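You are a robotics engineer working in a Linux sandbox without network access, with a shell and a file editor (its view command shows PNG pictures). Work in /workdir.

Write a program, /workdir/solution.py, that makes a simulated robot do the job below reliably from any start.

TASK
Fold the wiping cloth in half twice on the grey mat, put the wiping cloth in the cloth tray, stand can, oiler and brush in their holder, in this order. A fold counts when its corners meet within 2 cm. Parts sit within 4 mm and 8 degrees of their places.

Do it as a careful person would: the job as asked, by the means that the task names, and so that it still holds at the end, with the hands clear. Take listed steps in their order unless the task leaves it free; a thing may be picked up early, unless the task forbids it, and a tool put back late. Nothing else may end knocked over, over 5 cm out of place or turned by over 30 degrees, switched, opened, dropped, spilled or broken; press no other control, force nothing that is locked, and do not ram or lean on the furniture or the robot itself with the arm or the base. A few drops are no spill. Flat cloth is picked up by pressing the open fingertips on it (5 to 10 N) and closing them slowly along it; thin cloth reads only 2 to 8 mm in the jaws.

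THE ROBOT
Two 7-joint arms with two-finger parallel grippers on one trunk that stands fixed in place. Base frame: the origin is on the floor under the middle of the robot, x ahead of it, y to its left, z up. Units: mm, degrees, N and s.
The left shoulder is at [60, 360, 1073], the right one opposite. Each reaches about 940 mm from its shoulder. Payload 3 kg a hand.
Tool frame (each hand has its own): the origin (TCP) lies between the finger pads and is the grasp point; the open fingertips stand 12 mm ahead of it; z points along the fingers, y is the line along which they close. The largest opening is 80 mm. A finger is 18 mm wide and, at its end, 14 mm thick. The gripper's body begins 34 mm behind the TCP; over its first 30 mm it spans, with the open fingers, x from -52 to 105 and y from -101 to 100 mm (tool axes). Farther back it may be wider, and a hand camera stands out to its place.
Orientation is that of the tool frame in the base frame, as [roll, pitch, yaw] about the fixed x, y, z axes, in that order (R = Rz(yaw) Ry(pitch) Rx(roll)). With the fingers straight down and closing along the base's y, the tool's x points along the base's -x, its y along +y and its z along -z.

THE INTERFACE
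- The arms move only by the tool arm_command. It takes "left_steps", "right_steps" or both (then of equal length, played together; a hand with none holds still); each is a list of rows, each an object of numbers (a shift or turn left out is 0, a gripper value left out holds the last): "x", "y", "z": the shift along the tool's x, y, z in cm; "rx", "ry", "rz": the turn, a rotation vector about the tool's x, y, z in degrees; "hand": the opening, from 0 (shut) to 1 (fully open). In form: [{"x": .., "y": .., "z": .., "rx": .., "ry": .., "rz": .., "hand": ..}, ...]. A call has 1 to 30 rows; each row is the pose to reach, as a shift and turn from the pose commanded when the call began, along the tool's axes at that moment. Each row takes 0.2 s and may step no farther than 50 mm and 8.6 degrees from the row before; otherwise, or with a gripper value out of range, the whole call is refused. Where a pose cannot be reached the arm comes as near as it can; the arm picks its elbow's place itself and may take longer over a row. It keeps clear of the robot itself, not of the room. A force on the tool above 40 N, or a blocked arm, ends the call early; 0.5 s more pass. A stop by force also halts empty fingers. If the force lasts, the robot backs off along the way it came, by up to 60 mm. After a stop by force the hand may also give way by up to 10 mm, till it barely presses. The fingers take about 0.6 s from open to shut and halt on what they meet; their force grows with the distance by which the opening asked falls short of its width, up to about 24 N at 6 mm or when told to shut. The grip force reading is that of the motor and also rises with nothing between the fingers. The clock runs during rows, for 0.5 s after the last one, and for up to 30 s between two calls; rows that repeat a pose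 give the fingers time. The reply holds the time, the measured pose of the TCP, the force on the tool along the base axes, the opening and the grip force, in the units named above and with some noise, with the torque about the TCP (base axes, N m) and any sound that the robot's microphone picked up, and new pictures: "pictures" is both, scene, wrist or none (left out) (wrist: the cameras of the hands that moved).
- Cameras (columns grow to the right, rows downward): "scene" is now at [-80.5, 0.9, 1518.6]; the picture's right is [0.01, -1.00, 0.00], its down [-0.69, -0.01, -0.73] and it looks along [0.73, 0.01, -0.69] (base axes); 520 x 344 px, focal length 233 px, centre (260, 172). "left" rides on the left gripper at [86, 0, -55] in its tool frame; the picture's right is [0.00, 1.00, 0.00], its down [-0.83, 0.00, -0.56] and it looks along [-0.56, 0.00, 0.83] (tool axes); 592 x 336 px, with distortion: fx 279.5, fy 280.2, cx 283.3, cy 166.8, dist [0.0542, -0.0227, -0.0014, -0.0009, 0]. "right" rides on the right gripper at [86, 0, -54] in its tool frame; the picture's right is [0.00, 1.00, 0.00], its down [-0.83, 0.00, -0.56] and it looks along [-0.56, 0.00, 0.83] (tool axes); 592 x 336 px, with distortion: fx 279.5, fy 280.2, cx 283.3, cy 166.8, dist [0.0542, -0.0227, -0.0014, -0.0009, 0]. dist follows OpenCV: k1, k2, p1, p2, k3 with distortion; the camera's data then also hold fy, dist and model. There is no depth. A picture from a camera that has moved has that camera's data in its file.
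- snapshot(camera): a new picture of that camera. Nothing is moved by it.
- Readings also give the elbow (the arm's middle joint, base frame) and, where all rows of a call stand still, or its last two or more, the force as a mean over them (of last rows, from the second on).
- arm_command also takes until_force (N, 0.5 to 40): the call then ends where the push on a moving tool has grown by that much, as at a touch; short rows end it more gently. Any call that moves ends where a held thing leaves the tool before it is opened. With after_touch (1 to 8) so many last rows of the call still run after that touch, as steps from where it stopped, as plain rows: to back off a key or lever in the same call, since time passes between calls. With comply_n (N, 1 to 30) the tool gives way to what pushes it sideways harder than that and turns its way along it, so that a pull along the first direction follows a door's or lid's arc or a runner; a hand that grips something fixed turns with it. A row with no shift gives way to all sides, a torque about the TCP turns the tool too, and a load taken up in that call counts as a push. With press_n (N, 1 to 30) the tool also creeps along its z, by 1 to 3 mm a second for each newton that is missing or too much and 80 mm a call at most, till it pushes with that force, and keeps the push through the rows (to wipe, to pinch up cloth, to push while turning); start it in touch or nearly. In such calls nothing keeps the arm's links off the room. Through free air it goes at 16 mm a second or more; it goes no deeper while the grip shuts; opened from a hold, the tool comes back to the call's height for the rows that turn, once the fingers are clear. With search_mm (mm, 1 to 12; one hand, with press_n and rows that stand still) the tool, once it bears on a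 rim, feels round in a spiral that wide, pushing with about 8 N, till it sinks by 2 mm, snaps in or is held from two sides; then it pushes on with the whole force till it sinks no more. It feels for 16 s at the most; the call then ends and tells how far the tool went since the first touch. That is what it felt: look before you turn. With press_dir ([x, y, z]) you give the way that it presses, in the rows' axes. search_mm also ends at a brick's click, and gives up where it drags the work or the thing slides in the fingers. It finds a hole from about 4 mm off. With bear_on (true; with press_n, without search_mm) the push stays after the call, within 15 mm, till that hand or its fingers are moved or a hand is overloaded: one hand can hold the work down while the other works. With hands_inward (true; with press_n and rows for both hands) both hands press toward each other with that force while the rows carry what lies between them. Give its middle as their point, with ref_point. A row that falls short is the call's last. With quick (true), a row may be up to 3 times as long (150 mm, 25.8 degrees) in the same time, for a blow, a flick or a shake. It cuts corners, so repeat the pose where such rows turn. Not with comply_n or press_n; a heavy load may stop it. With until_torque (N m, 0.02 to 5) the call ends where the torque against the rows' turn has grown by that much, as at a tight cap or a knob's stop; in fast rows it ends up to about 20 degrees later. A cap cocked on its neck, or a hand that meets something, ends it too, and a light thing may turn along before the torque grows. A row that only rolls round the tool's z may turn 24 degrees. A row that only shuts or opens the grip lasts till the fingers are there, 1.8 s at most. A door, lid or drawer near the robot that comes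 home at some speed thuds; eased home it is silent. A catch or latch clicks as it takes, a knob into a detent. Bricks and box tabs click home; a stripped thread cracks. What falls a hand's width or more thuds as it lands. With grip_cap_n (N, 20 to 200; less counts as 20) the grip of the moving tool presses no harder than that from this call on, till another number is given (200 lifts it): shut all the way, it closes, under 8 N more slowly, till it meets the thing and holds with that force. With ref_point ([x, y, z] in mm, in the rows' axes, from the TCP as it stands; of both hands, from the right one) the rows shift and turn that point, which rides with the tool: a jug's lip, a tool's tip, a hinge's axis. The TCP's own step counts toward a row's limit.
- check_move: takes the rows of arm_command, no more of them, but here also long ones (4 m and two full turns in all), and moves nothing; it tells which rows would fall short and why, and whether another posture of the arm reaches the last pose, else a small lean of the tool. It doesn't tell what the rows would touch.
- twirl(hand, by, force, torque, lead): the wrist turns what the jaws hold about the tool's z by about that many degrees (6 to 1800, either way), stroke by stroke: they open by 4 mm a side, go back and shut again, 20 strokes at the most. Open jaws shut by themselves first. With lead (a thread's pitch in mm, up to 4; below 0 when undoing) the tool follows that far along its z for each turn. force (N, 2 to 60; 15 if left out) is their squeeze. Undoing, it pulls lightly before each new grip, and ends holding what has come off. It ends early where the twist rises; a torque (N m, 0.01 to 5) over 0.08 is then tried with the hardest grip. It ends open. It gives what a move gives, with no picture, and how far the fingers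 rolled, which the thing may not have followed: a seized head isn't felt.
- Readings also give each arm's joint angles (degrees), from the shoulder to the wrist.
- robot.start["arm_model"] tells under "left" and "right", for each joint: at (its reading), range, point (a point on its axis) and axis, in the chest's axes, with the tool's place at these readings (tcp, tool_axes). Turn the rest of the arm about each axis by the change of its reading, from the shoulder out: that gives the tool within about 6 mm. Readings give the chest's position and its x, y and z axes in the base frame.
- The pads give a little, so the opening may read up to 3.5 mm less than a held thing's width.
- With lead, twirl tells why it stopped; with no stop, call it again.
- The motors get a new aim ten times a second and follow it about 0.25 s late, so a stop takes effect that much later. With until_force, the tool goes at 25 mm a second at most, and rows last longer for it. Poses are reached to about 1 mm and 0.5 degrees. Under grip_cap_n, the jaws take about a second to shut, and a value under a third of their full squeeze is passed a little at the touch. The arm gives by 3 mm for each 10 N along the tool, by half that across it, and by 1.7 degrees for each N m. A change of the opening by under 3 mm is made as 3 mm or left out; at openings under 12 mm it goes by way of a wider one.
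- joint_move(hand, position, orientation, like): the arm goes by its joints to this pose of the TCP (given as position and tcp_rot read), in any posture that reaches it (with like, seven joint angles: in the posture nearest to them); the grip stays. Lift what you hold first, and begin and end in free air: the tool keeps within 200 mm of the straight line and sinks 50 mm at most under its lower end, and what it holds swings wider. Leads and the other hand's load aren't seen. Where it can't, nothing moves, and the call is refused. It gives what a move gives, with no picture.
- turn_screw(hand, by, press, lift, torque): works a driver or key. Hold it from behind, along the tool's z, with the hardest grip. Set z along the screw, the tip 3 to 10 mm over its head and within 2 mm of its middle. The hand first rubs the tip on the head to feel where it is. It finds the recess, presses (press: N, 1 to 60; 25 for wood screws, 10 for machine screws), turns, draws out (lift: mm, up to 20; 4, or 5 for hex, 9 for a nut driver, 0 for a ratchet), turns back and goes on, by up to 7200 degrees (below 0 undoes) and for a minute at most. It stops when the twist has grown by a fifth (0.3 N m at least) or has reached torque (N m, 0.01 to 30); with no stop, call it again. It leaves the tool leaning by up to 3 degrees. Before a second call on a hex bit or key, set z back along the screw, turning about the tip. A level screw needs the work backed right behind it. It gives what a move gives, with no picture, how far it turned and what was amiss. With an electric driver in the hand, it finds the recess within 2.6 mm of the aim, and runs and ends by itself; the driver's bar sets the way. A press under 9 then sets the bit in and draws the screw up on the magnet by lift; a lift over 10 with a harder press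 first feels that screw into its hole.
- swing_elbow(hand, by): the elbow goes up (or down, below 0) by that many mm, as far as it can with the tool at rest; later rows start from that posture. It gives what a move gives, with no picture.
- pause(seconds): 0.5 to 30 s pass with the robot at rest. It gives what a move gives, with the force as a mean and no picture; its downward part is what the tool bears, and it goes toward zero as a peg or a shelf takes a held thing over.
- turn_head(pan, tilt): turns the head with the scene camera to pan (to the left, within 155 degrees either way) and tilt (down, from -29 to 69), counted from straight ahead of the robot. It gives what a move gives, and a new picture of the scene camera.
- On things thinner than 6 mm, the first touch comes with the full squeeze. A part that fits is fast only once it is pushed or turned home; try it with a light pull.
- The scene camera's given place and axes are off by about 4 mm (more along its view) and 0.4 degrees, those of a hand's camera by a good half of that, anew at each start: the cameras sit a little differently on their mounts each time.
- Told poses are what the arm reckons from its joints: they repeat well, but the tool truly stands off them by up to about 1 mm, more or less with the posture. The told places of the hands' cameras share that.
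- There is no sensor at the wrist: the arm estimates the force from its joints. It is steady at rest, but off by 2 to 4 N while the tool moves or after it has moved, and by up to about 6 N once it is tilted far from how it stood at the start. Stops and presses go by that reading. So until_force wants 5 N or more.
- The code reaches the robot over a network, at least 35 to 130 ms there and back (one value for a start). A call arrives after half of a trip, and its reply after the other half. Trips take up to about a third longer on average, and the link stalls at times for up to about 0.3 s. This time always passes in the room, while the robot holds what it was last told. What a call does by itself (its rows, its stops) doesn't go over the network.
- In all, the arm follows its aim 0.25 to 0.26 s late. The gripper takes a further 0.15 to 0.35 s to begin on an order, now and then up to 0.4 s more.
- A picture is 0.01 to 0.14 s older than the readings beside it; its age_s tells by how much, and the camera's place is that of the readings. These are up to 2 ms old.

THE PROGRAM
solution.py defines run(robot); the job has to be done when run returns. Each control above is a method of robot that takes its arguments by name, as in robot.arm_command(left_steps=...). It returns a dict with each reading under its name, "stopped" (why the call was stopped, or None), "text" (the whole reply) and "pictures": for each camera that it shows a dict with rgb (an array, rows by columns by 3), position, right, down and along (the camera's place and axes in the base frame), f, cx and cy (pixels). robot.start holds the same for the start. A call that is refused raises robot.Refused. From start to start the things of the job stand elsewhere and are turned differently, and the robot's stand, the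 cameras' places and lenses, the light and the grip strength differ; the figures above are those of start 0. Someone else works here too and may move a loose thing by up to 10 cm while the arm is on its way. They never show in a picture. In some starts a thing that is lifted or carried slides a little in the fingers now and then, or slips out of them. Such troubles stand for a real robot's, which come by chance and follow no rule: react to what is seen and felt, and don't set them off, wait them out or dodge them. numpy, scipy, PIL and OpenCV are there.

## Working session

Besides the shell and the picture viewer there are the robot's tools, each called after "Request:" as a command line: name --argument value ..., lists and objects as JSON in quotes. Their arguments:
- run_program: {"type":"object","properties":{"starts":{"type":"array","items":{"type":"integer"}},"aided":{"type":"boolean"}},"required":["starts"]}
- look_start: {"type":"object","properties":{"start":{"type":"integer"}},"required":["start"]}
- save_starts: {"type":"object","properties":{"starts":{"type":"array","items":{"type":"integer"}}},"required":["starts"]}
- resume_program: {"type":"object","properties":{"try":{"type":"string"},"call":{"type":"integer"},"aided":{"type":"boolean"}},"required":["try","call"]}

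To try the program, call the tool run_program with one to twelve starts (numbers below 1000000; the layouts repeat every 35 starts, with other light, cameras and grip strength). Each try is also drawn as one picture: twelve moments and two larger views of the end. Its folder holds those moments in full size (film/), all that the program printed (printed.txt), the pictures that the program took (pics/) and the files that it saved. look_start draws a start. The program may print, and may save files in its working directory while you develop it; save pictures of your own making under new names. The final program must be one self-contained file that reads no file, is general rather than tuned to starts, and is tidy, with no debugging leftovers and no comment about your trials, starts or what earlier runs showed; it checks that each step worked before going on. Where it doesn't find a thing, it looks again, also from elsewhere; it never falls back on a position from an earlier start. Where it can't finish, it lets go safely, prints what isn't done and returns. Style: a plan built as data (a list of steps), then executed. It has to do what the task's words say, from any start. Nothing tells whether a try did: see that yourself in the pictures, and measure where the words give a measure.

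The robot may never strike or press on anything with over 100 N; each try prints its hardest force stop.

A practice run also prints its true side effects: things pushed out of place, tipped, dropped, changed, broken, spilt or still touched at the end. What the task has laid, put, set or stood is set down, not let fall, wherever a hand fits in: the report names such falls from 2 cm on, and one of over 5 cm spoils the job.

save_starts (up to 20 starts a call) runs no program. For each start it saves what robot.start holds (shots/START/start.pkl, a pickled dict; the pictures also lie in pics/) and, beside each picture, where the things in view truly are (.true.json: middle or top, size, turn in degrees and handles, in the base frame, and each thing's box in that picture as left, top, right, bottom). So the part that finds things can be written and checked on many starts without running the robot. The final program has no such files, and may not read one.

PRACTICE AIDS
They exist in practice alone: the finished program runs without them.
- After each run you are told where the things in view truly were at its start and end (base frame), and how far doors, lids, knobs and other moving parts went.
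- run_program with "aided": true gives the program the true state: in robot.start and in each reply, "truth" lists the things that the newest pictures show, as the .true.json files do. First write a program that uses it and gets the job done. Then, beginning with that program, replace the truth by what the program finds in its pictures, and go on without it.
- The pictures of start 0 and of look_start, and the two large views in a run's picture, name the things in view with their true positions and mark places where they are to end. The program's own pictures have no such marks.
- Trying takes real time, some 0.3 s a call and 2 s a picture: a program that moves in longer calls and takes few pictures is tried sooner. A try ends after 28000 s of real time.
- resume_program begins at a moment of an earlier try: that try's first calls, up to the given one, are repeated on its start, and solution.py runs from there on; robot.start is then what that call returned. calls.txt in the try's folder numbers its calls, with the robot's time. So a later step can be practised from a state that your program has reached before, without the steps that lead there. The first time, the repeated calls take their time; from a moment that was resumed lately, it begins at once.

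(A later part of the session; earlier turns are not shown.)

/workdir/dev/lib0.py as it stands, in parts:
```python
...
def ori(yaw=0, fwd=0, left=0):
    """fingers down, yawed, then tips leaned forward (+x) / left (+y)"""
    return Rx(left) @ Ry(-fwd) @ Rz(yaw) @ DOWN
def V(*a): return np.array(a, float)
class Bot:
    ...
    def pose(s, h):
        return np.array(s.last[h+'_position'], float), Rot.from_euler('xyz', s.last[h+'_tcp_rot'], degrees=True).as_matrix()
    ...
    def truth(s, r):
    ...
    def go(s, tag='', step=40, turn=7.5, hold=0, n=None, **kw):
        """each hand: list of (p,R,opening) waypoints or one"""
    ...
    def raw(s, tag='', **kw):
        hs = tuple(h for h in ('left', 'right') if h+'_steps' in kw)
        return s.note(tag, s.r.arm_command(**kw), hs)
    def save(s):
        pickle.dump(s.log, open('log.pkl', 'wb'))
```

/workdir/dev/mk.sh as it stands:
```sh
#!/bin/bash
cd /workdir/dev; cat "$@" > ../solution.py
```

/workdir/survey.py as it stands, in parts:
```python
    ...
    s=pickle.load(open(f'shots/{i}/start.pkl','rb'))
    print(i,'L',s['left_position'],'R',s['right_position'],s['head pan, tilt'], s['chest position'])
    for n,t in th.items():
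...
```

View /workdir/runs/004_start1/film.png

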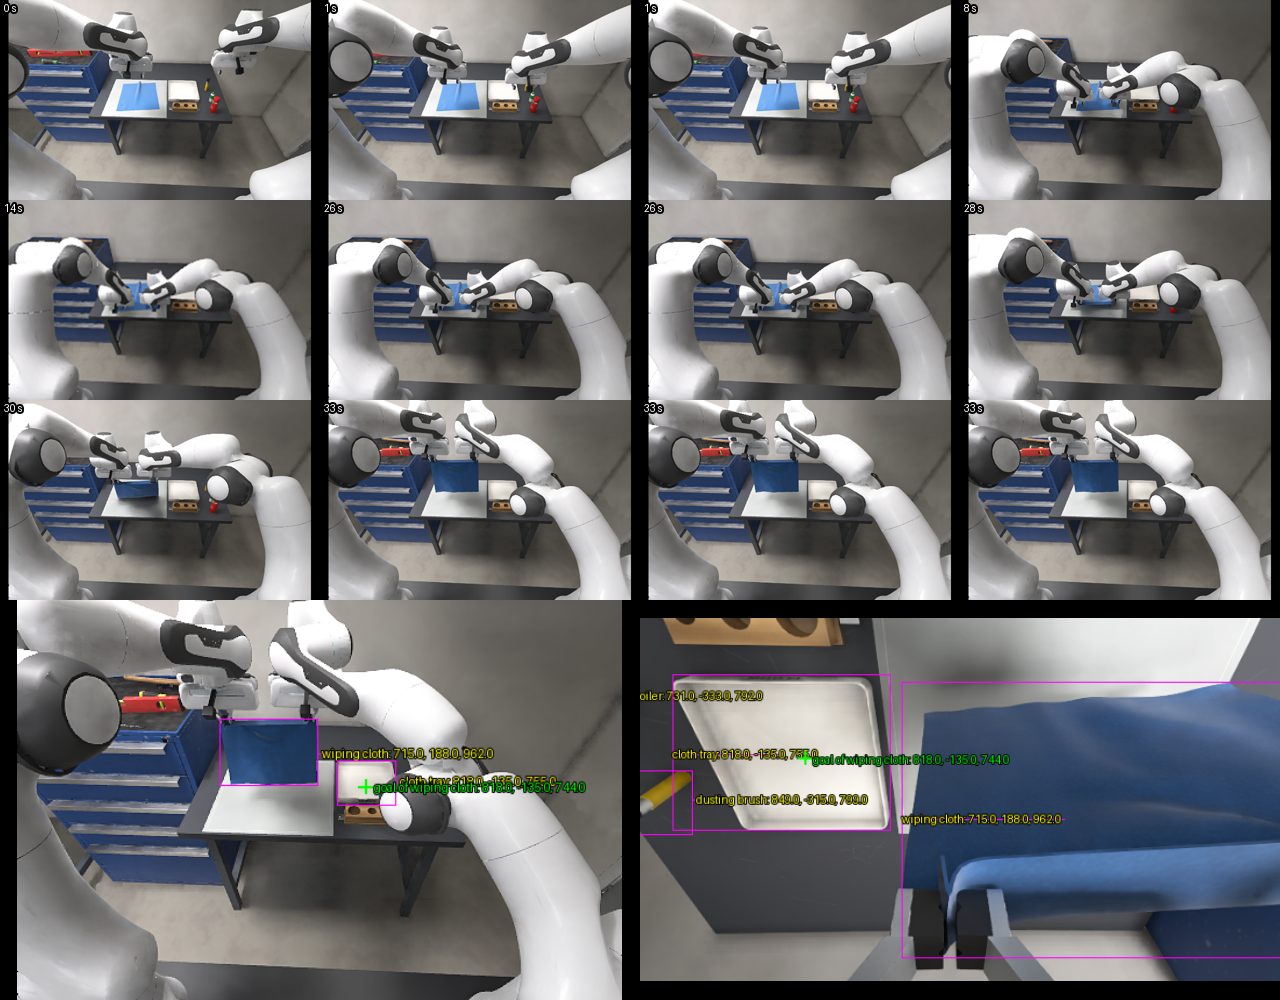

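```bash
cd /workdir; cat > dev/mont.py <<'E'
import sys,glob,os,numpy as np
from PIL import Image, ImageDraw
# mont.py run cols scale names...
run=sorted(glob.glob(f'/workdir/runs/{sys.argv[1]}*'))[0]; cols=int(sys.argv[2]); sc=float(sys.argv[3]); fs=[]
for n in sys.argv[4:]:
    fs+=sorted(glob.glob(f'{run}/pics/{n}*.png')) or sorted(glob.glob(f'{run}/{n}*.png'))
W,H=int(592*sc),int(344*sc)
im=Image.new('RGB',(W*cols,H*(-(-len(fs)//cols))))
for i,f in enumerate(fs):
    a=Image.open(f).convert('RGB'); k=min(W/a.width,H/a.height); a=a.resize((int(a.width*k),int(a.height*k)),Image.LANCZOS)
    ImageDraw.Draw(a).text((3,3),os.path.basename(f),fill=(255,0,0))
    im.paste(a,(i%cols*W,i//cols*H))
im.save('/workdir/pics/m.png')
E
python3 dev/mont.py 004 3 1 002 003 005 006 008 009_r 010_l 010_r 011_l 011_r 012_l 012_r; python3 -c "
import pickle
for r in pickle.load(open('runs/004_start1/log.pkl','rb')): print(r['right_elbow'], r['right_joint angles'], r['left_elbow'], r['left_joint angles'])"
```

```text
[144.1, -334.0, 1388.1] [9.5, 1.0, 8.4, 128.6, -0.4, 50.5, 18.2] [177.2, 327.1, 1376.1] [13.8, 7.2, 2.7, 120.5, -0.3, 52.3, 16.7]
[288.1, -299.0, 1298.0] [11.7, 31.9, 9.6, 97.2, 1.9, 70.0, 19.8] [176.1, 327.0, 1376.0] [13.8, 7.1, 2.7, 120.6, -0.4, 52.2, 16.8]
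[173.2, -311.0, 1374.8] [18.7, 7.6, 7.1, 140.9, -13.1, 22.9, 37.4] [176.1, 327.0, 1376.0] [13.8, 7.1, 2.7, 120.6, -0.4, 52.3, 16.8]
[315.1, -207.1, 1207.1] [28.3, 51.3, 9.4, 82.0, -10.3, 47.6, 41.4] [284.1, 335.0, 1308.9] [6.5, 29.0, -0.3, 123.2, 0.3, 27.7, 6.1]
[315.1, -207.1, 1207.1] [28.4, 51.3, 9.4, 82.0, -10.3, 47.6, 41.4] [310.0, 331.9, 1282.1] [6.4, 35.6, -0.2, 121.2, 0.4, 23.1, 5.9]
[324.0, -198.8, 1178.1] [29.0, 56.8, 8.6, 79.4, -10.7, 44.6, 41.6] [309.0, 333.2, 1281.9] [6.3, 35.5, -0.2, 121.4, 0.4, 23.0, 5.9]
[324.0, -198.8, 1178.1] [29.0, 56.8, 8.6, 79.4, -10.7, 44.6, 41.6] [309.9, 333.0, 1282.1] [6.2, 35.7, 0.0, 121.2, 0.4, 23.2, 5.6]
[324.9, -199.2, 1176.9] [28.9, 57.0, 9.0, 79.5, -10.3, 43.7, 41.1] [310.1, 332.9, 1281.2] [6.2, 35.7, 0.1, 121.1, 0.5, 23.1, 5.6]
[313.0, -205.0, 1209.0] [28.9, 50.9, 9.2, 81.2, -9.7, 49.2, 41.2] [279.1, 334.0, 1314.0] [6.8, 27.8, -0.3, 123.5, 0.3, 28.6, 6.3]
[299.2, -216.9, 1243.9] [28.0, 44.0, 9.9, 70.8, -7.8, 65.8, 38.4] [226.1, 342.0, 1354.0] [6.6, 16.1, -0.5, 115.4, 0.2, 48.4, 6.0]
[323.1, -184.0, 1151.1] [31.5, 61.7, 9.0, 19.9, -7.9, 98.4, 34.8] [210.9, 343.9, 1362.0] [6.3, 13.1, -0.5, 99.3, 0.1, 67.5, 5.7]
```

View /workdir/pics/m.png

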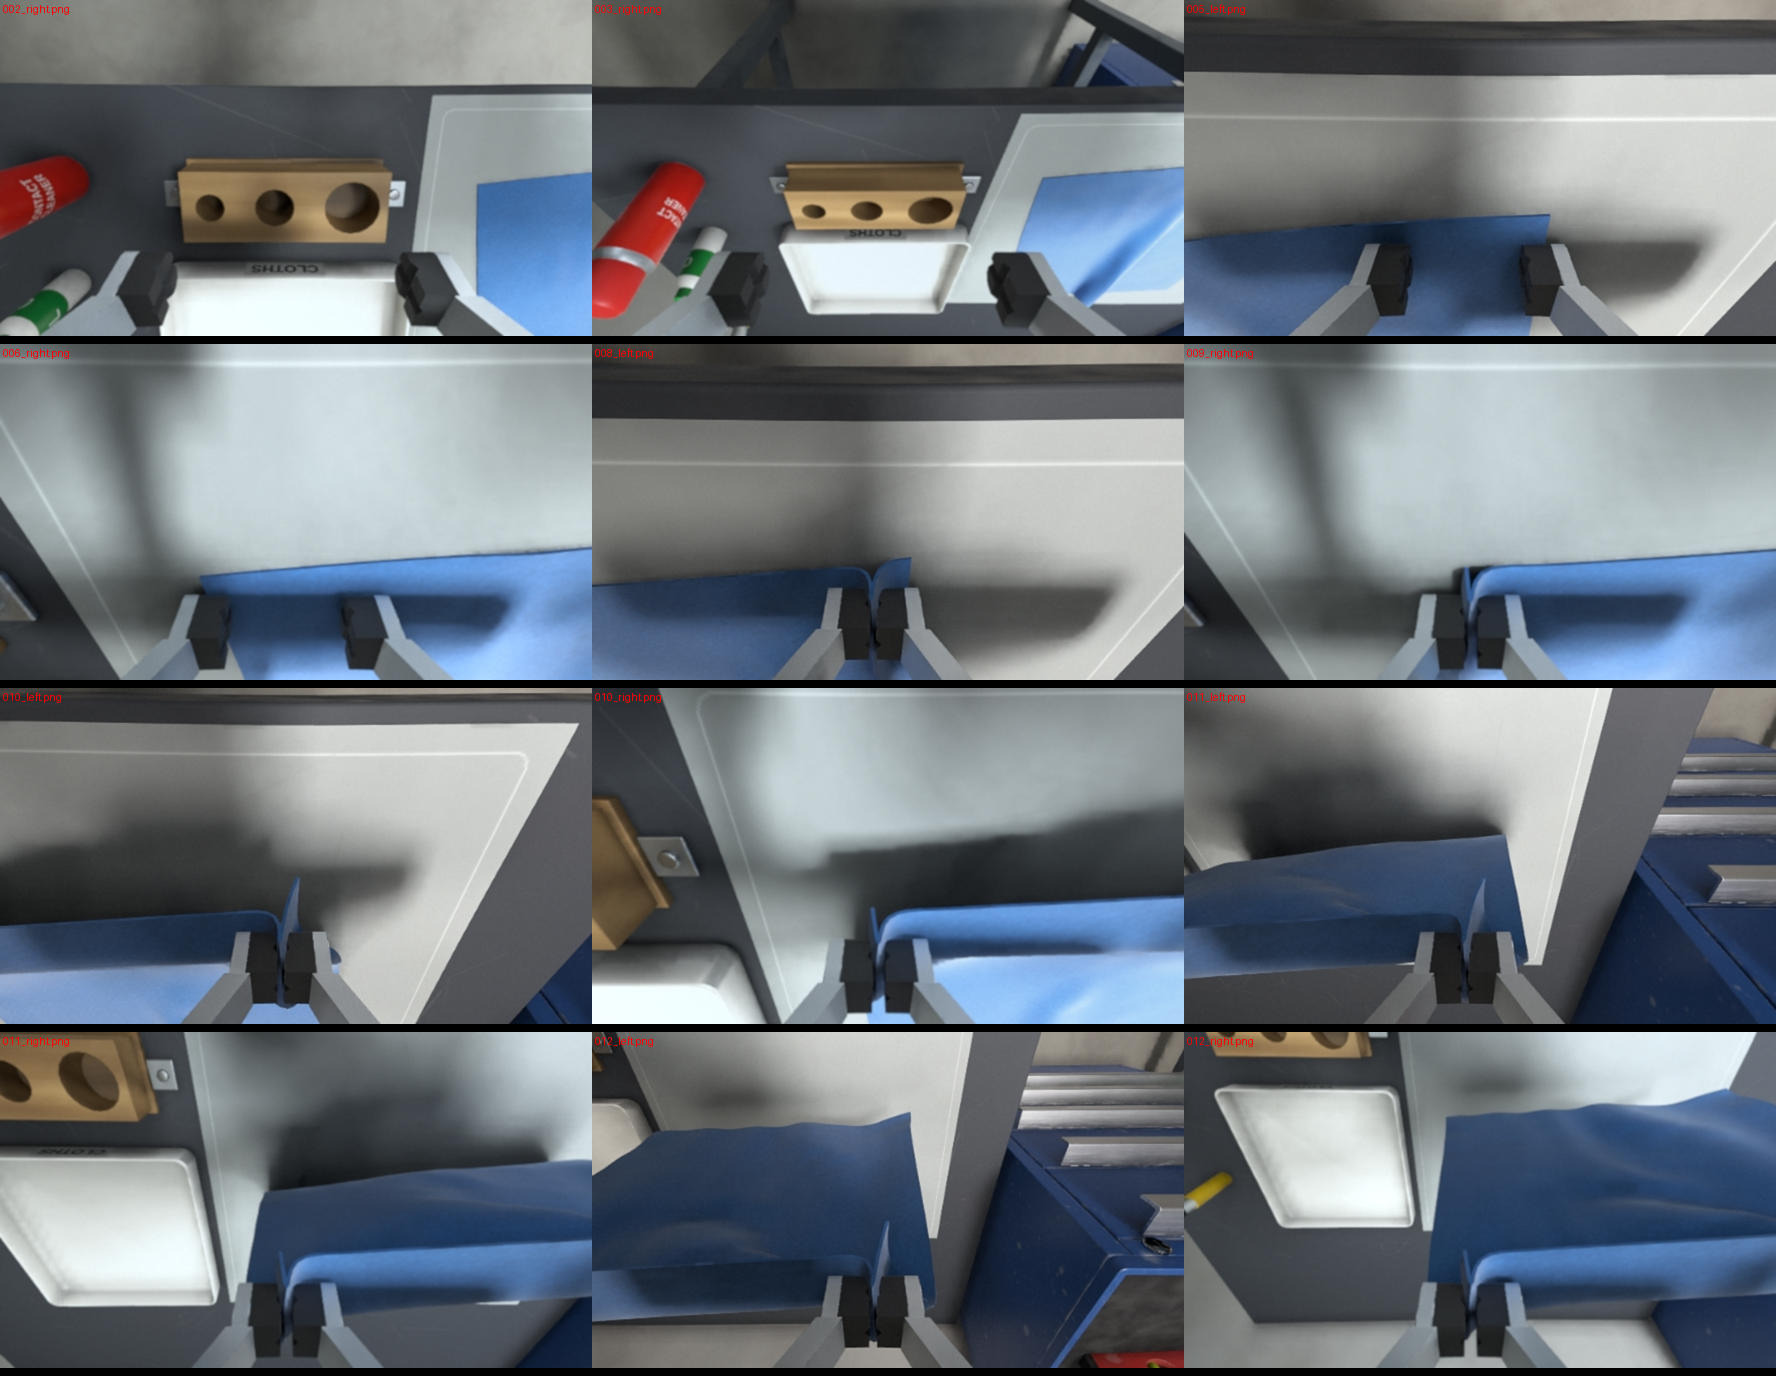

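```bash
cd /workdir/dev; sed -i "s/extra = \[l for l in r\['text'\].split('\\\\n') if not l.startswith((/extra = [l for l in r['text'].split('\\\\n') if not l.startswith(('left joints', 'right joints', 'stopped in', /" lib0.py; grep extra lib0.py | head -1
cat > e2.py <<'E'
def run(robot):
    b = Bot(robot)
    A,B=V(604,327,0),V(633,33,0); u=(A-B)/np.linalg.norm(A-B); v=V(u[1],-u[0],0); ang=np.degrees(np.arctan2(v[1],v[0]))
    Z=V(0,0,1)
    RL,RR=ori(ang-90),ori(ang+90)
    pl=A+21*v-14*u; pr=B+21*v+14*u
    b.go('view', left=(V(600,300,950), RL, 30), right=(V(620,-20,950), RR, 30), pictures='both')
    b.go('above', left=(pl+Z*765, RL, 30), right=(pr+Z*765, RR, 30), hold=1, pictures='wrist')
    b.raw('press', left_steps=[{}]*5, right_steps=[{}]*5, press_n=7, pictures='wrist')
    rows=[{'hand': float(g)} for g in np.linspace(30/80,0,8)]+[{'hand':0}]*3
    b.raw('pinch', left_steps=rows, right_steps=rows, press_n=7, pictures='wrist')
    pl,pr=b.pose('left')[0],b.pose('right')[0]
    W=np.linalg.norm(pl-pr)-3; yc=165
    def both(x,z,fwd=0): return dict(left=(V(x,yc+W/2,z),ori(-90,fwd),0), right=(V(x,yc-W/2,z),ori(90,fwd),0))
    b.go('lift', left=(pl+V(0,0,50)-1.5*u, RL, 0), right=(pr+V(0,0,50)+1.5*u, RR, 0), step=15, pictures='wrist')
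    b.go('lift', **both(750,1030,15), step=20, hold=3, pictures='both')
    b.go('lower', **both(750,1005,15), step=10, pictures='wrist')
    b.go('lay', **both(590,865,0), step=15, pictures='both')
    b.go('fold', **both(660,815,0), step=15, pictures='wrist')
    b.go('fold', **both(714,765,0), step=10, pictures='wrist')
    rows=[{'hand': float(g)} for g in np.linspace(0,.5,5)]+[{'hand':.5}]*2
    b.raw('open', left_steps=rows, right_steps=rows, pictures='wrist')
    b.go('up', left=(b.pose('left')[0]+Z*60,None,None), right=(b.pose('right')[0]+Z*60,None,None), step=15, pictures='wrist')
    b.go('view', left=(V(600,200,950), ori(0), 80), right=(V(560,-100,950), ori(30), 80), pictures='both')
    b.save()
E
./mk.sh lib0.py e2.py
```

```text
        extra = [l for l in r['text'].split('\n') if not l.startswith(('left joints', 'right joints', 'stopped in', 't:', 'left_', 'right_', 'chest', 'head', 'pictures'))]
```

Request:
run_program --starts '[1]' --aided true

```text
start 1: the program ran to its end; ended at 35 s after 13 calls; force stops 0; side effects: none; picture: runs/005_start1/film.png
truly, at the start (base frame, mm): wiping cloth middle [765.0, 195.0, 742.0], its own corners [[604.0, 327.0, 741.0], [633.0, 33.0, 741.0], [926.0, 79.0, 741.0], [899.0, 343.0, 741.0]], 95% lying open; grey mat top [760.0, 200.0, 740.0], turned -90.0 degrees; cloth tray top [818.0, -135.0, 744.0], turned -90.0 degrees; cleaner can middle [628.0, -323.0, 802.0], turned -94.0 degrees; oiler middle [731.0, -333.0, 792.0], turned -125.0 degrees; dusting brush middle [849.0, -315.0, 799.0], turned -89.0 degrees; cloth tray middle [818.0, -135.0, 755.0], turned -90.0 degrees
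truly, at the end (base frame, mm): wiping cloth middle [699.0, 174.0, 744.0], its own corners [[696.0, 310.0, 754.0], [695.0, 23.0, 746.0], [744.0, 37.0, 741.0], [748.0, 332.0, 741.0]], 48% lying open; grey mat top [760.0, 200.0, 740.0], turned -90.0 degrees; cloth tray top [818.0, -135.0, 744.0], turned -90.0 degrees; cleaner can middle [628.0, -323.0, 802.0], turned -94.0 degrees; oiler middle [731.0, -333.0, 792.0], turned -125.0 degrees; dusting brush middle [849.0, -315.0, 799.0], turned -89.0 degrees; cloth tray middle [818.0, -135.0, 755.0], turned -90.0 degrees
-165.1, 0.0, -90.2] F[0.4, 0.3, 0.4] o=2.7 g=4.8
      cloth {'centre': [762.0, 174.0, 875.0], 'top_z': 1003.0, 'own_corners': [[749.0, 310.0, 977.0], [750.0, 31.0, 976.0], [753.0, 39.0, 741.0], [749.0, 333.0, 747.0]], 'lies_open': 0.15}
[8] lay t=22.0 real=74 stop=None | l [590.6, 297.4, 865.2] [179.8, 0.1, 89.8] F[0.2, -1.2, 0.6] o=1.7 g=24.0 | r [590.5, 32.9, 865.1] [-179.8, 0.1, -90.1] F[-0.6, 0.5, -0.2] o=2.7 g=5.2
      cloth {'centre': [665.0, 173.0, 778.0], 'top_z': 864.0, 'own_corners': [[583.0, 310.0, 839.0], [584.0, 31.0, 837.0], [744.0, 37.0, 741.0], [748.0, 332.0, 741.0]], 'lies_open': 0.65}
[9] fold t=23.8 real=82 stop=None | l [660.6, 297.3, 815.0] [180.0, 0.1, 90.2] F[-0.3, -2.2, 0.3] o=1.7 g=24.3 | r [660.1, 34.1, 814.9] [-179.9, 0.1, -90.0] F[0.1, 0.5, 0.3] o=2.7 g=5.1
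      cloth {'centre': [682.0, 174.0, 756.0], 'top_z': 813.0, 'own_corners': [[653.0, 310.0, 789.0], [651.0, 32.0, 788.0], [744.0, 37.0, 741.0], [748.0, 332.0, 741.0]], 'lies_open': 0.53}
[10] fold t=26.3 real=92 stop=None | l [713.5, 297.6, 764.8] [179.6, -0.4, 89.8] F[-1.7, -1.4, 0.2] o=1.7 g=24.2 | r [713.8, 32.7, 763.9] [-179.9, 0.1, -90.1] F[-0.7, 0.7, 0.5] o=2.7 g=5.0
      cloth {'centre': [699.0, 174.0, 744.0], 'top_z': 763.0, 'own_corners': [[705.0, 312.0, 743.0], [703.0, 29.0, 745.0], [744.0, 37.0, 741.0], [748.0, 332.0, 741.0]], 'lies_open': 0.48}
[11] open t=30.1 real=104 stop=None | l [713.2, 297.5, 764.7] [-179.9, -0.2, 89.9] F[-0.9, -1.9, 0.2] o=39.8 g=0.1 | r [714.3, 32.4, 764.9] [179.8, 0.1, -89.7] F[0.2, 0.3, -0.1] o=40.5 g=0.0
      cloth {'centre': [699.0, 174.0, 744.0], 'top_z': 762.0, 'own_corners': [[696.0, 310.0, 754.0], [695.0, 23.0, 746.0], [744.0, 37.0, 741.0], [748.0, 332.0, 741.0]], 'lies_open': 0.48}
[12] up t=31.6 real=107 stop=None | l [713.4, 297.6, 824.3] [-179.9, -0.2, 89.9] F[0.1, -2.4, -0.1] o=39.8 g=0.0 | r [713.7, 32.6, 824.7] [179.8, 0.1, -89.7] F[0.4, -0.3, -0.4] o=40.5 g=0.1
      cloth {'centre': [699.0, 174.0, 744.0], 'top_z': 762.0, 'own_corners': [[696.0, 310.0, 754.0], [695.0, 23.0, 746.0], [744.0, 37.0, 741.0], [748.0, 332.0, 741.0]], 'lies_open': 0.48}
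[13] view t=34.9 real=112 stop=None | l [599.5, 199.6, 950.0] [179.9, 0.3, -179.9] F[0.4, -2.5, 0.0] o=79.6 g=0.0 | r [559.4, -98.9, 950.1] [180.0, 0.0, -150.1] F[0.5, 0.3, -0.8] o=79.9 g=0.0
      cloth {'centre': [699.0, 174.0, 744.0], 'top_z': 762.0, 'own_corners': [[696.0, 310.0, 754.0], [695.0, 23.0, 746.0], [744.0, 37.0, 741.0], [748.0, 332.0, 741.0]], 'lies_open': 0.48}
```

```bash
cd /workdir; head -14 runs/005_start1/printed.txt | cut -c1-260; ls runs/005_start1/pics | grep png | tr '\n' ' '; python3 dev/mont.py 005 3 1 003_l 005_l 006_l 008_l 009_l 010_l 011_l 012_l 013_l 014_l 015_l 015_s
```

```text
[1] view t=3.2 real=6 stop=None | l [599.8, 300.1, 950.3] [-179.8, 0.2, 95.5] F[-0.7, -1.3, 0.3] o=29.9 g=0.1 | r [620.2, -19.7, 950.6] [-179.9, -0.2, -84.2] F[-0.1, 0.3, 0.8] o=29.9 g=0.0
      cloth {'centre': [765.0, 195.0, 742.0], 'top_z': 765.0, 'own_corners': [[604.0, 327.0, 741.0], [633.0, 33.0, 741.0], [926.0, 79.0, 741.0], [899.0, 343.0, 741.0]], 'lies_open': 0.95}
[2] above t=5.3 real=9 stop=None | l [626.8, 315.8, 764.7] [179.8, 0.1, 95.7] F[0.5, -1.2, 1.8] o=29.9 g=0.0 | r [651.8, 49.2, 764.3] [179.9, 0.2, -84.4] F[0.2, 0.7, -0.3] o=29.9 g=0.1
      cloth {'centre': [765.0, 195.0, 742.0], 'top_z': 765.0, 'own_corners': [[604.0, 327.0, 741.0], [633.0, 33.0, 741.0], [926.0, 79.0, 741.0], [899.0, 343.0, 741.0]], 'lies_open': 0.95}
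[3] press t=7.0 real=13 stop=None | l [627.2, 315.5, 755.0] [179.8, 0.1, 95.7] F[-0.3, -1.2, -0.2] o=29.9 g=0.0 | r [652.6, 49.2, 754.0] [-179.9, 0.3, -84.5] F[-1.7, -1.1, 6.9] o=29.9 g=0.1
      cloth {'centre': [765.0, 195.0, 742.0], 'top_z': 765.0, 'own_corners': [[604.0, 327.0, 741.0], [634.0, 34.0, 740.0], [926.0, 79.0, 741.0], [899.0, 343.0, 741.0]], 'lies_open': 0.94}
[4] pinch t=11.4 real=28 stop=None | l [627.7, 315.4, 754.1] [179.8, 0.0, 95.9] F[1.1, -2.8, 6.6] o=1.7 g=24.1 | r [652.9, 49.6, 754.2] [-179.7, 0.3, -84.6] F[-0.1, 1.9, 6.8] o=9.5 g=21.7
      cloth {'centre': [754.0, 200.0, 742.0], 'top_z': 755.0, 'own_corners': [[613.0, 327.0, 741.0], [638.0, 40.0, 740.0], [916.0, 76.0, 741.0], [872.0, 368.0, 741.0]], 'lies_open': 0.92}
[5] lift t=12.9 real=37 stop=None | l [626.9, 313.9, 800.4] [-180.0, -0.1, 95.4] F[-0.8, -2.3, -0.2] o=1.7 g=24.3 | r [652.1, 50.8, 799.8] [179.6, -0.3, -84.1] F[0.6, 1.7, -0.6] o=3.4 g=7.3
      cloth {'centre': [751.0, 199.0, 752.0], 'top_z': 799.0, 'own_corners': [[616.0, 326.0, 777.0], [643.0, 53.0, 770.0], [911.0, 73.0, 741.0], [870.0, 367.0, 741.0]], 'lies_open': 0.91}
[6] lift t=17.0 real=54 stop=None | l [750.9, 297.0, 1030.1] [165.1, 0.0, 90.1] F[-1.2, -1.2, -0.2] o=1.7 g=24.0 | r [749.3, 32.1, 1030.2] [-165.1, 0.0, -90.1] F[0.2, 0.5, -1.3] o=2.7 g=4.9
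      cloth {'centre': [757.0, 174.0, 899.0], 'top_z': 1028.0, 'own_corners': [[750.0, 310.0, 1003.0], [749.0, 30.0, 1001.0], [760.0, 41.0, 744.0], [755.0, 334.0, 770.0]], 'lies_open': 0.1}
[7] lower t=18.3 real=60 stop=None | l [749.3, 297.1, 1004.7] [165.1, 0.0, 90.1] F[-1.1, -0.4, -0.2] o=1.7 g=24.5 | r [750.7, 32.7, 1004.4] [-165.1, 0.0, -90.2] F[0.4, 0.3, 0.4] o=2.7 g=4.8
      cloth {'centre': [762.0, 174.0, 875.0], 'top_z': 1003.0, 'own_corners': [[749.0, 310.0, 977.0], [750.0, 31.0, 976.0], [753.0, 39.0, 741.0], [749.0, 333.0, 747.0]], 'lies_open': 0.15}
000_left.png 000_right.png 000_scene.png 001_left.png 001_right.png 001_scene.png 002_left.png 002_right.png 003_left.png 003_right.png 004_left.png 004_right.png 006_left.png 006_right.png 007_left.png 007_right.png 007_scene.png 008_left.png 008_right.png 009_left.png 009_right.png 009_scene.png 010_left.png 010_right.png 011_left.png 011_right.png 012_left.png 012_right.png 014_left.png 014_right.png 015_left.png 015_right.png 015_scene.png 
```

View /workdir/pics/m.png

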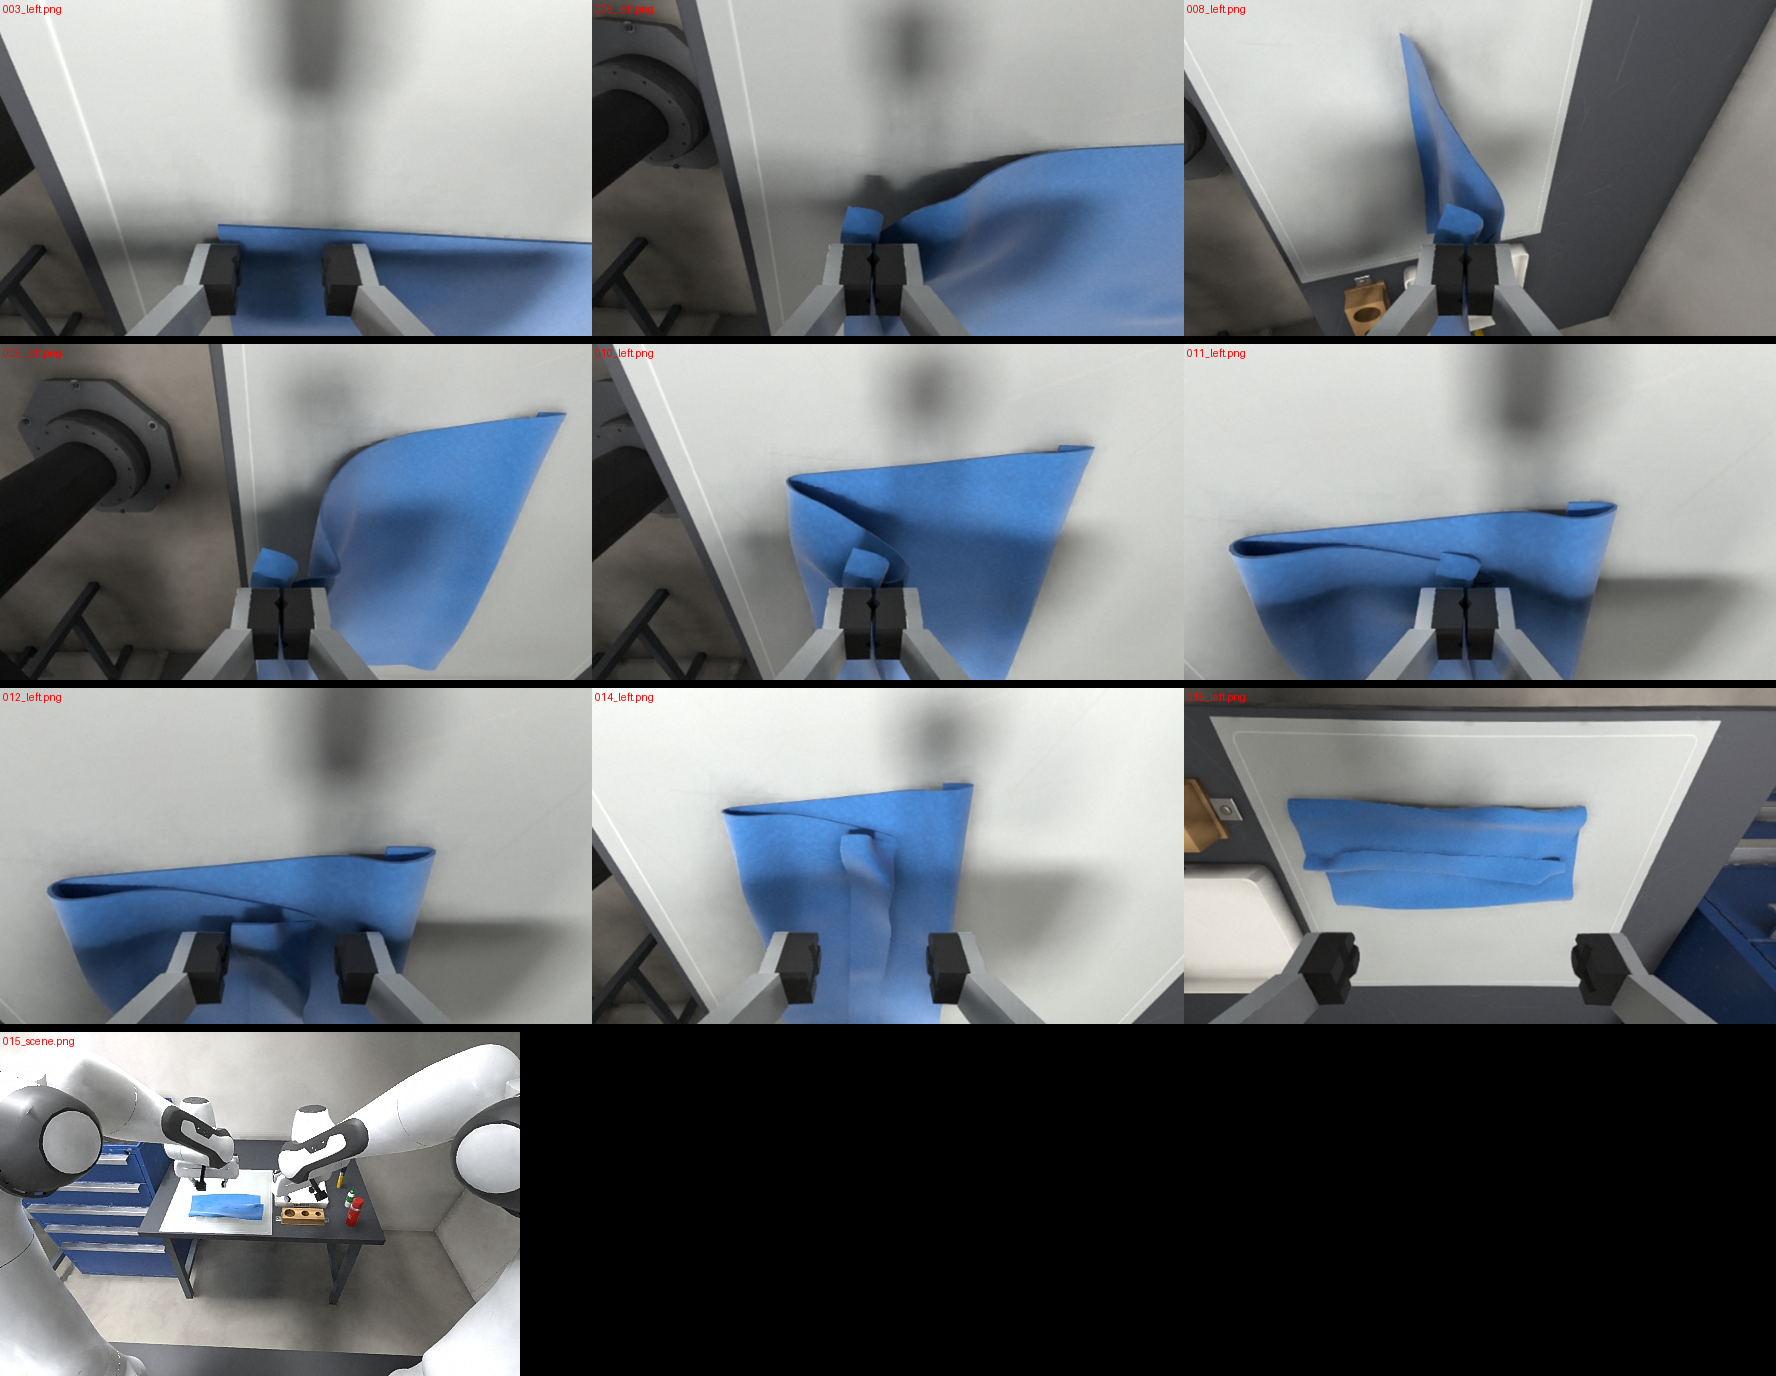

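```bash
cd /workdir; python3 dev/mont.py 005 3 1 003_r 004_r 006_r 009_r 011_r 012_r
```

```text
(no output)
```

View /workdir/pics/m.png

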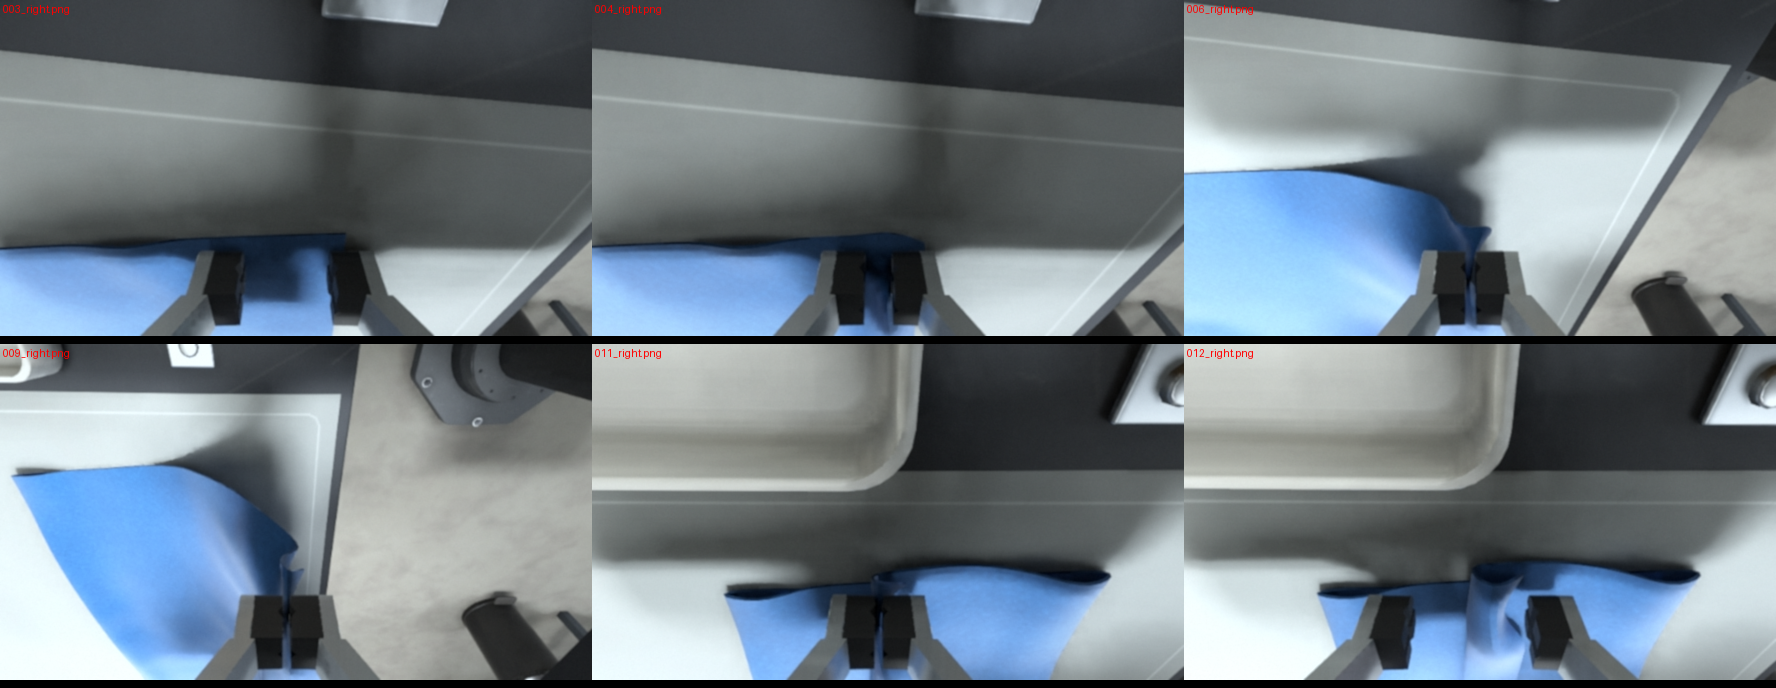

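```bash
cd /workdir/dev; python3 - <<'E'
import pickle
m={}
for i in range(35):
    s=pickle.load(open(f'../shots/{i}/start.pkl','rb')); m[i]=s['left_position']
open('ids.py','w').write('IDS='+repr(m)+'''
def start_id(robot):
    p=robot.start['left_position']
    return min(IDS,key=lambda i:sum((a-b)**2 for a,b in zip(IDS[i],p)))
''')
E
cat > lib1.py <<'E'
Z=V(0,0,1)
def unit(v): return v/np.linalg.norm(v)
def angle(v): return np.degrees(np.arctan2(v[1],v[0]))
def corners(b): 
    c=np.array(b.cloth['own_corners'],float); c[:,2]=0; return c
def rel(b,d,hands=('left','right'),g=None): return {h:(b.pose(h)[0]+d,None,g) for h in hands}
def press(b,hands,f=7,n=7,pictures=None):
    return b.raw('press',press_n=f,**({'pictures':pictures} if pictures else {}),**{h+'_steps':[{}]*n for h in hands})
def shut(b,hands,g0,f=7,n=8,pictures='wrist'):
    rows=[{'hand': float(g)} for g in np.linspace(g0/80,0,n)]+[{'hand':0}]*2
    return b.raw('pinch',press_n=f,pictures=pictures,**{h+'_steps':rows for h in hands})
def opens(b,hands,g,pictures=None):
    return b.raw('open',**({'pictures':pictures} if pictures else {}),**{h+'_steps':[{'hand':g/80}]*3 for h in hands})
BOTH=('left','right')
E
cat > e3.py <<'E'
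def run(robot):
    b = Bot(robot); b.truth(robot.start); k=start_id(robot)
    A,B,C,D=corners(b); u=unit(A-B); v=V(u[1],-u[0],0); ang=angle(v)
    if k==1:
        RL,RR=ori(ang-90),ori(ang+90)
        pl=A+25*v-25*u; pr=B+25*v+25*u
        b.go('view', left=(pl+Z*850, RL, 0), right=(pr+Z*850, RR, 0))
        b.go('above', left=(pl+Z*761, RL, 0), right=(pr+Z*761, RR, 0), hold=1)
        press(b,BOTH,5)
        W=np.linalg.norm(pl-pr); z=b.pose('left')[0][2]
        b.go('drag', left=(V(587,160+W/2,z), ori(-90), 0), right=(V(587,160-W/2,z), ori(90), 0), step=10, press_n=5, pictures='wrist')
        b.go('up', **rel(b,Z*40,g=24), pictures='wrist')
        A,B,C,D=corners(b); u=unit(A+D-B-C); v=V(u[1],-u[0],0); ang=angle(v)
        RL,RR=ori(ang-90),ori(ang+90)
        pl=(A+D)/2-14*u; pr=(B+C)/2+14*u
        b.go('above', left=[(pl+Z*790, RL, 24),(pl+Z*761, RL, 24)], right=[(pr+Z*790, RR, 24),(pr+Z*761, RR, 24)], hold=1)
        press(b,BOTH,7,pictures='wrist'); shut(b,BOTH,24)
        pl,pr=b.pose('left')[0],b.pose('right')[0]
        W=np.linalg.norm(pl-pr)-2; yc=160
        def both(x,z,fwd=0): return dict(left=(V(x,yc+W/2,z),ori(-90,fwd),0), right=(V(x,yc-W/2,z),ori(90,fwd),0))
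        b.go('lift', left=(pl+V(0,0,70)-u, RL, 0), right=(pr+V(0,0,70)+u, RR, 0), step=15, pictures='wrist')
        b.go('lift', **both(745,905,10), step=15, hold=3, pictures='wrist')
        b.go('lay', **both(700,870,5), step=15, pictures='wrist')
        b.go('lay', **both(595,762,0), step=15, pictures='wrist')
        opens(b,BOTH,30,'wrist')
    else:
        if k==2: g=16; yl,yr=-90,90; pl=A+(3+8)*v-12*u; pr=B+(3+8)*v+12*u
        if k==3: g=24; yl,yr=-135,135; pl=A+(3+12)*unit(v-u); pr=B+(3+12)*unit(v+u)
        if k==4: g=24; yl,yr=-90,90; pl=A+(-4+12)*v-12*u; pr=B+(-4+12)*v+12*u
        RL,RR=ori(ang+yl),ori(ang+yr)
        b.go('view', left=(pl+Z*850, RL, g), right=(pr+Z*850, RR, g))
        b.go('above', left=(pl+Z*761, RL, g), right=(pr+Z*761, RR, g), hold=1)
        press(b,BOTH,7,pictures='wrist'); shut(b,BOTH,g)
        pl,pr=b.pose('left')[0],b.pose('right')[0]
        W=np.linalg.norm(pl-pr)-2; yc=160
        def both(x,z,fwd=0): return dict(left=(V(x,yc+W/2,z),ori(yl,fwd),0), right=(V(x,yc-W/2,z),ori(yr,fwd),0))
        b.go('lift', left=(pl+V(0,0,50)-u, RL, 0), right=(pr+V(0,0,50)+u, RR, 0), step=15, pictures='wrist')
        b.go('lift', **both(575,925), step=20)
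        b.go('lower', **both(585,880), step=15, pictures='wrist')
        A,B,C,D=corners(b); x=(C[0]+D[0])/2; yc=(C[1]+D[1])/2
        b.go('fold', **both(x-10,765,0), step=15, pictures='wrist')
        opens(b,BOTH,30,'wrist')
    b.go('up', **rel(b,Z*60), step=15, pictures='wrist')
    b.go('view', left=(V(600,170,950), ori(0), 80), right=(V(560,-150,950), ori(30), 80), pictures='wrist')
    b.save()
E
./mk.sh lib0.py ids.py lib1.py e3.py
```

```text
(no output)
```

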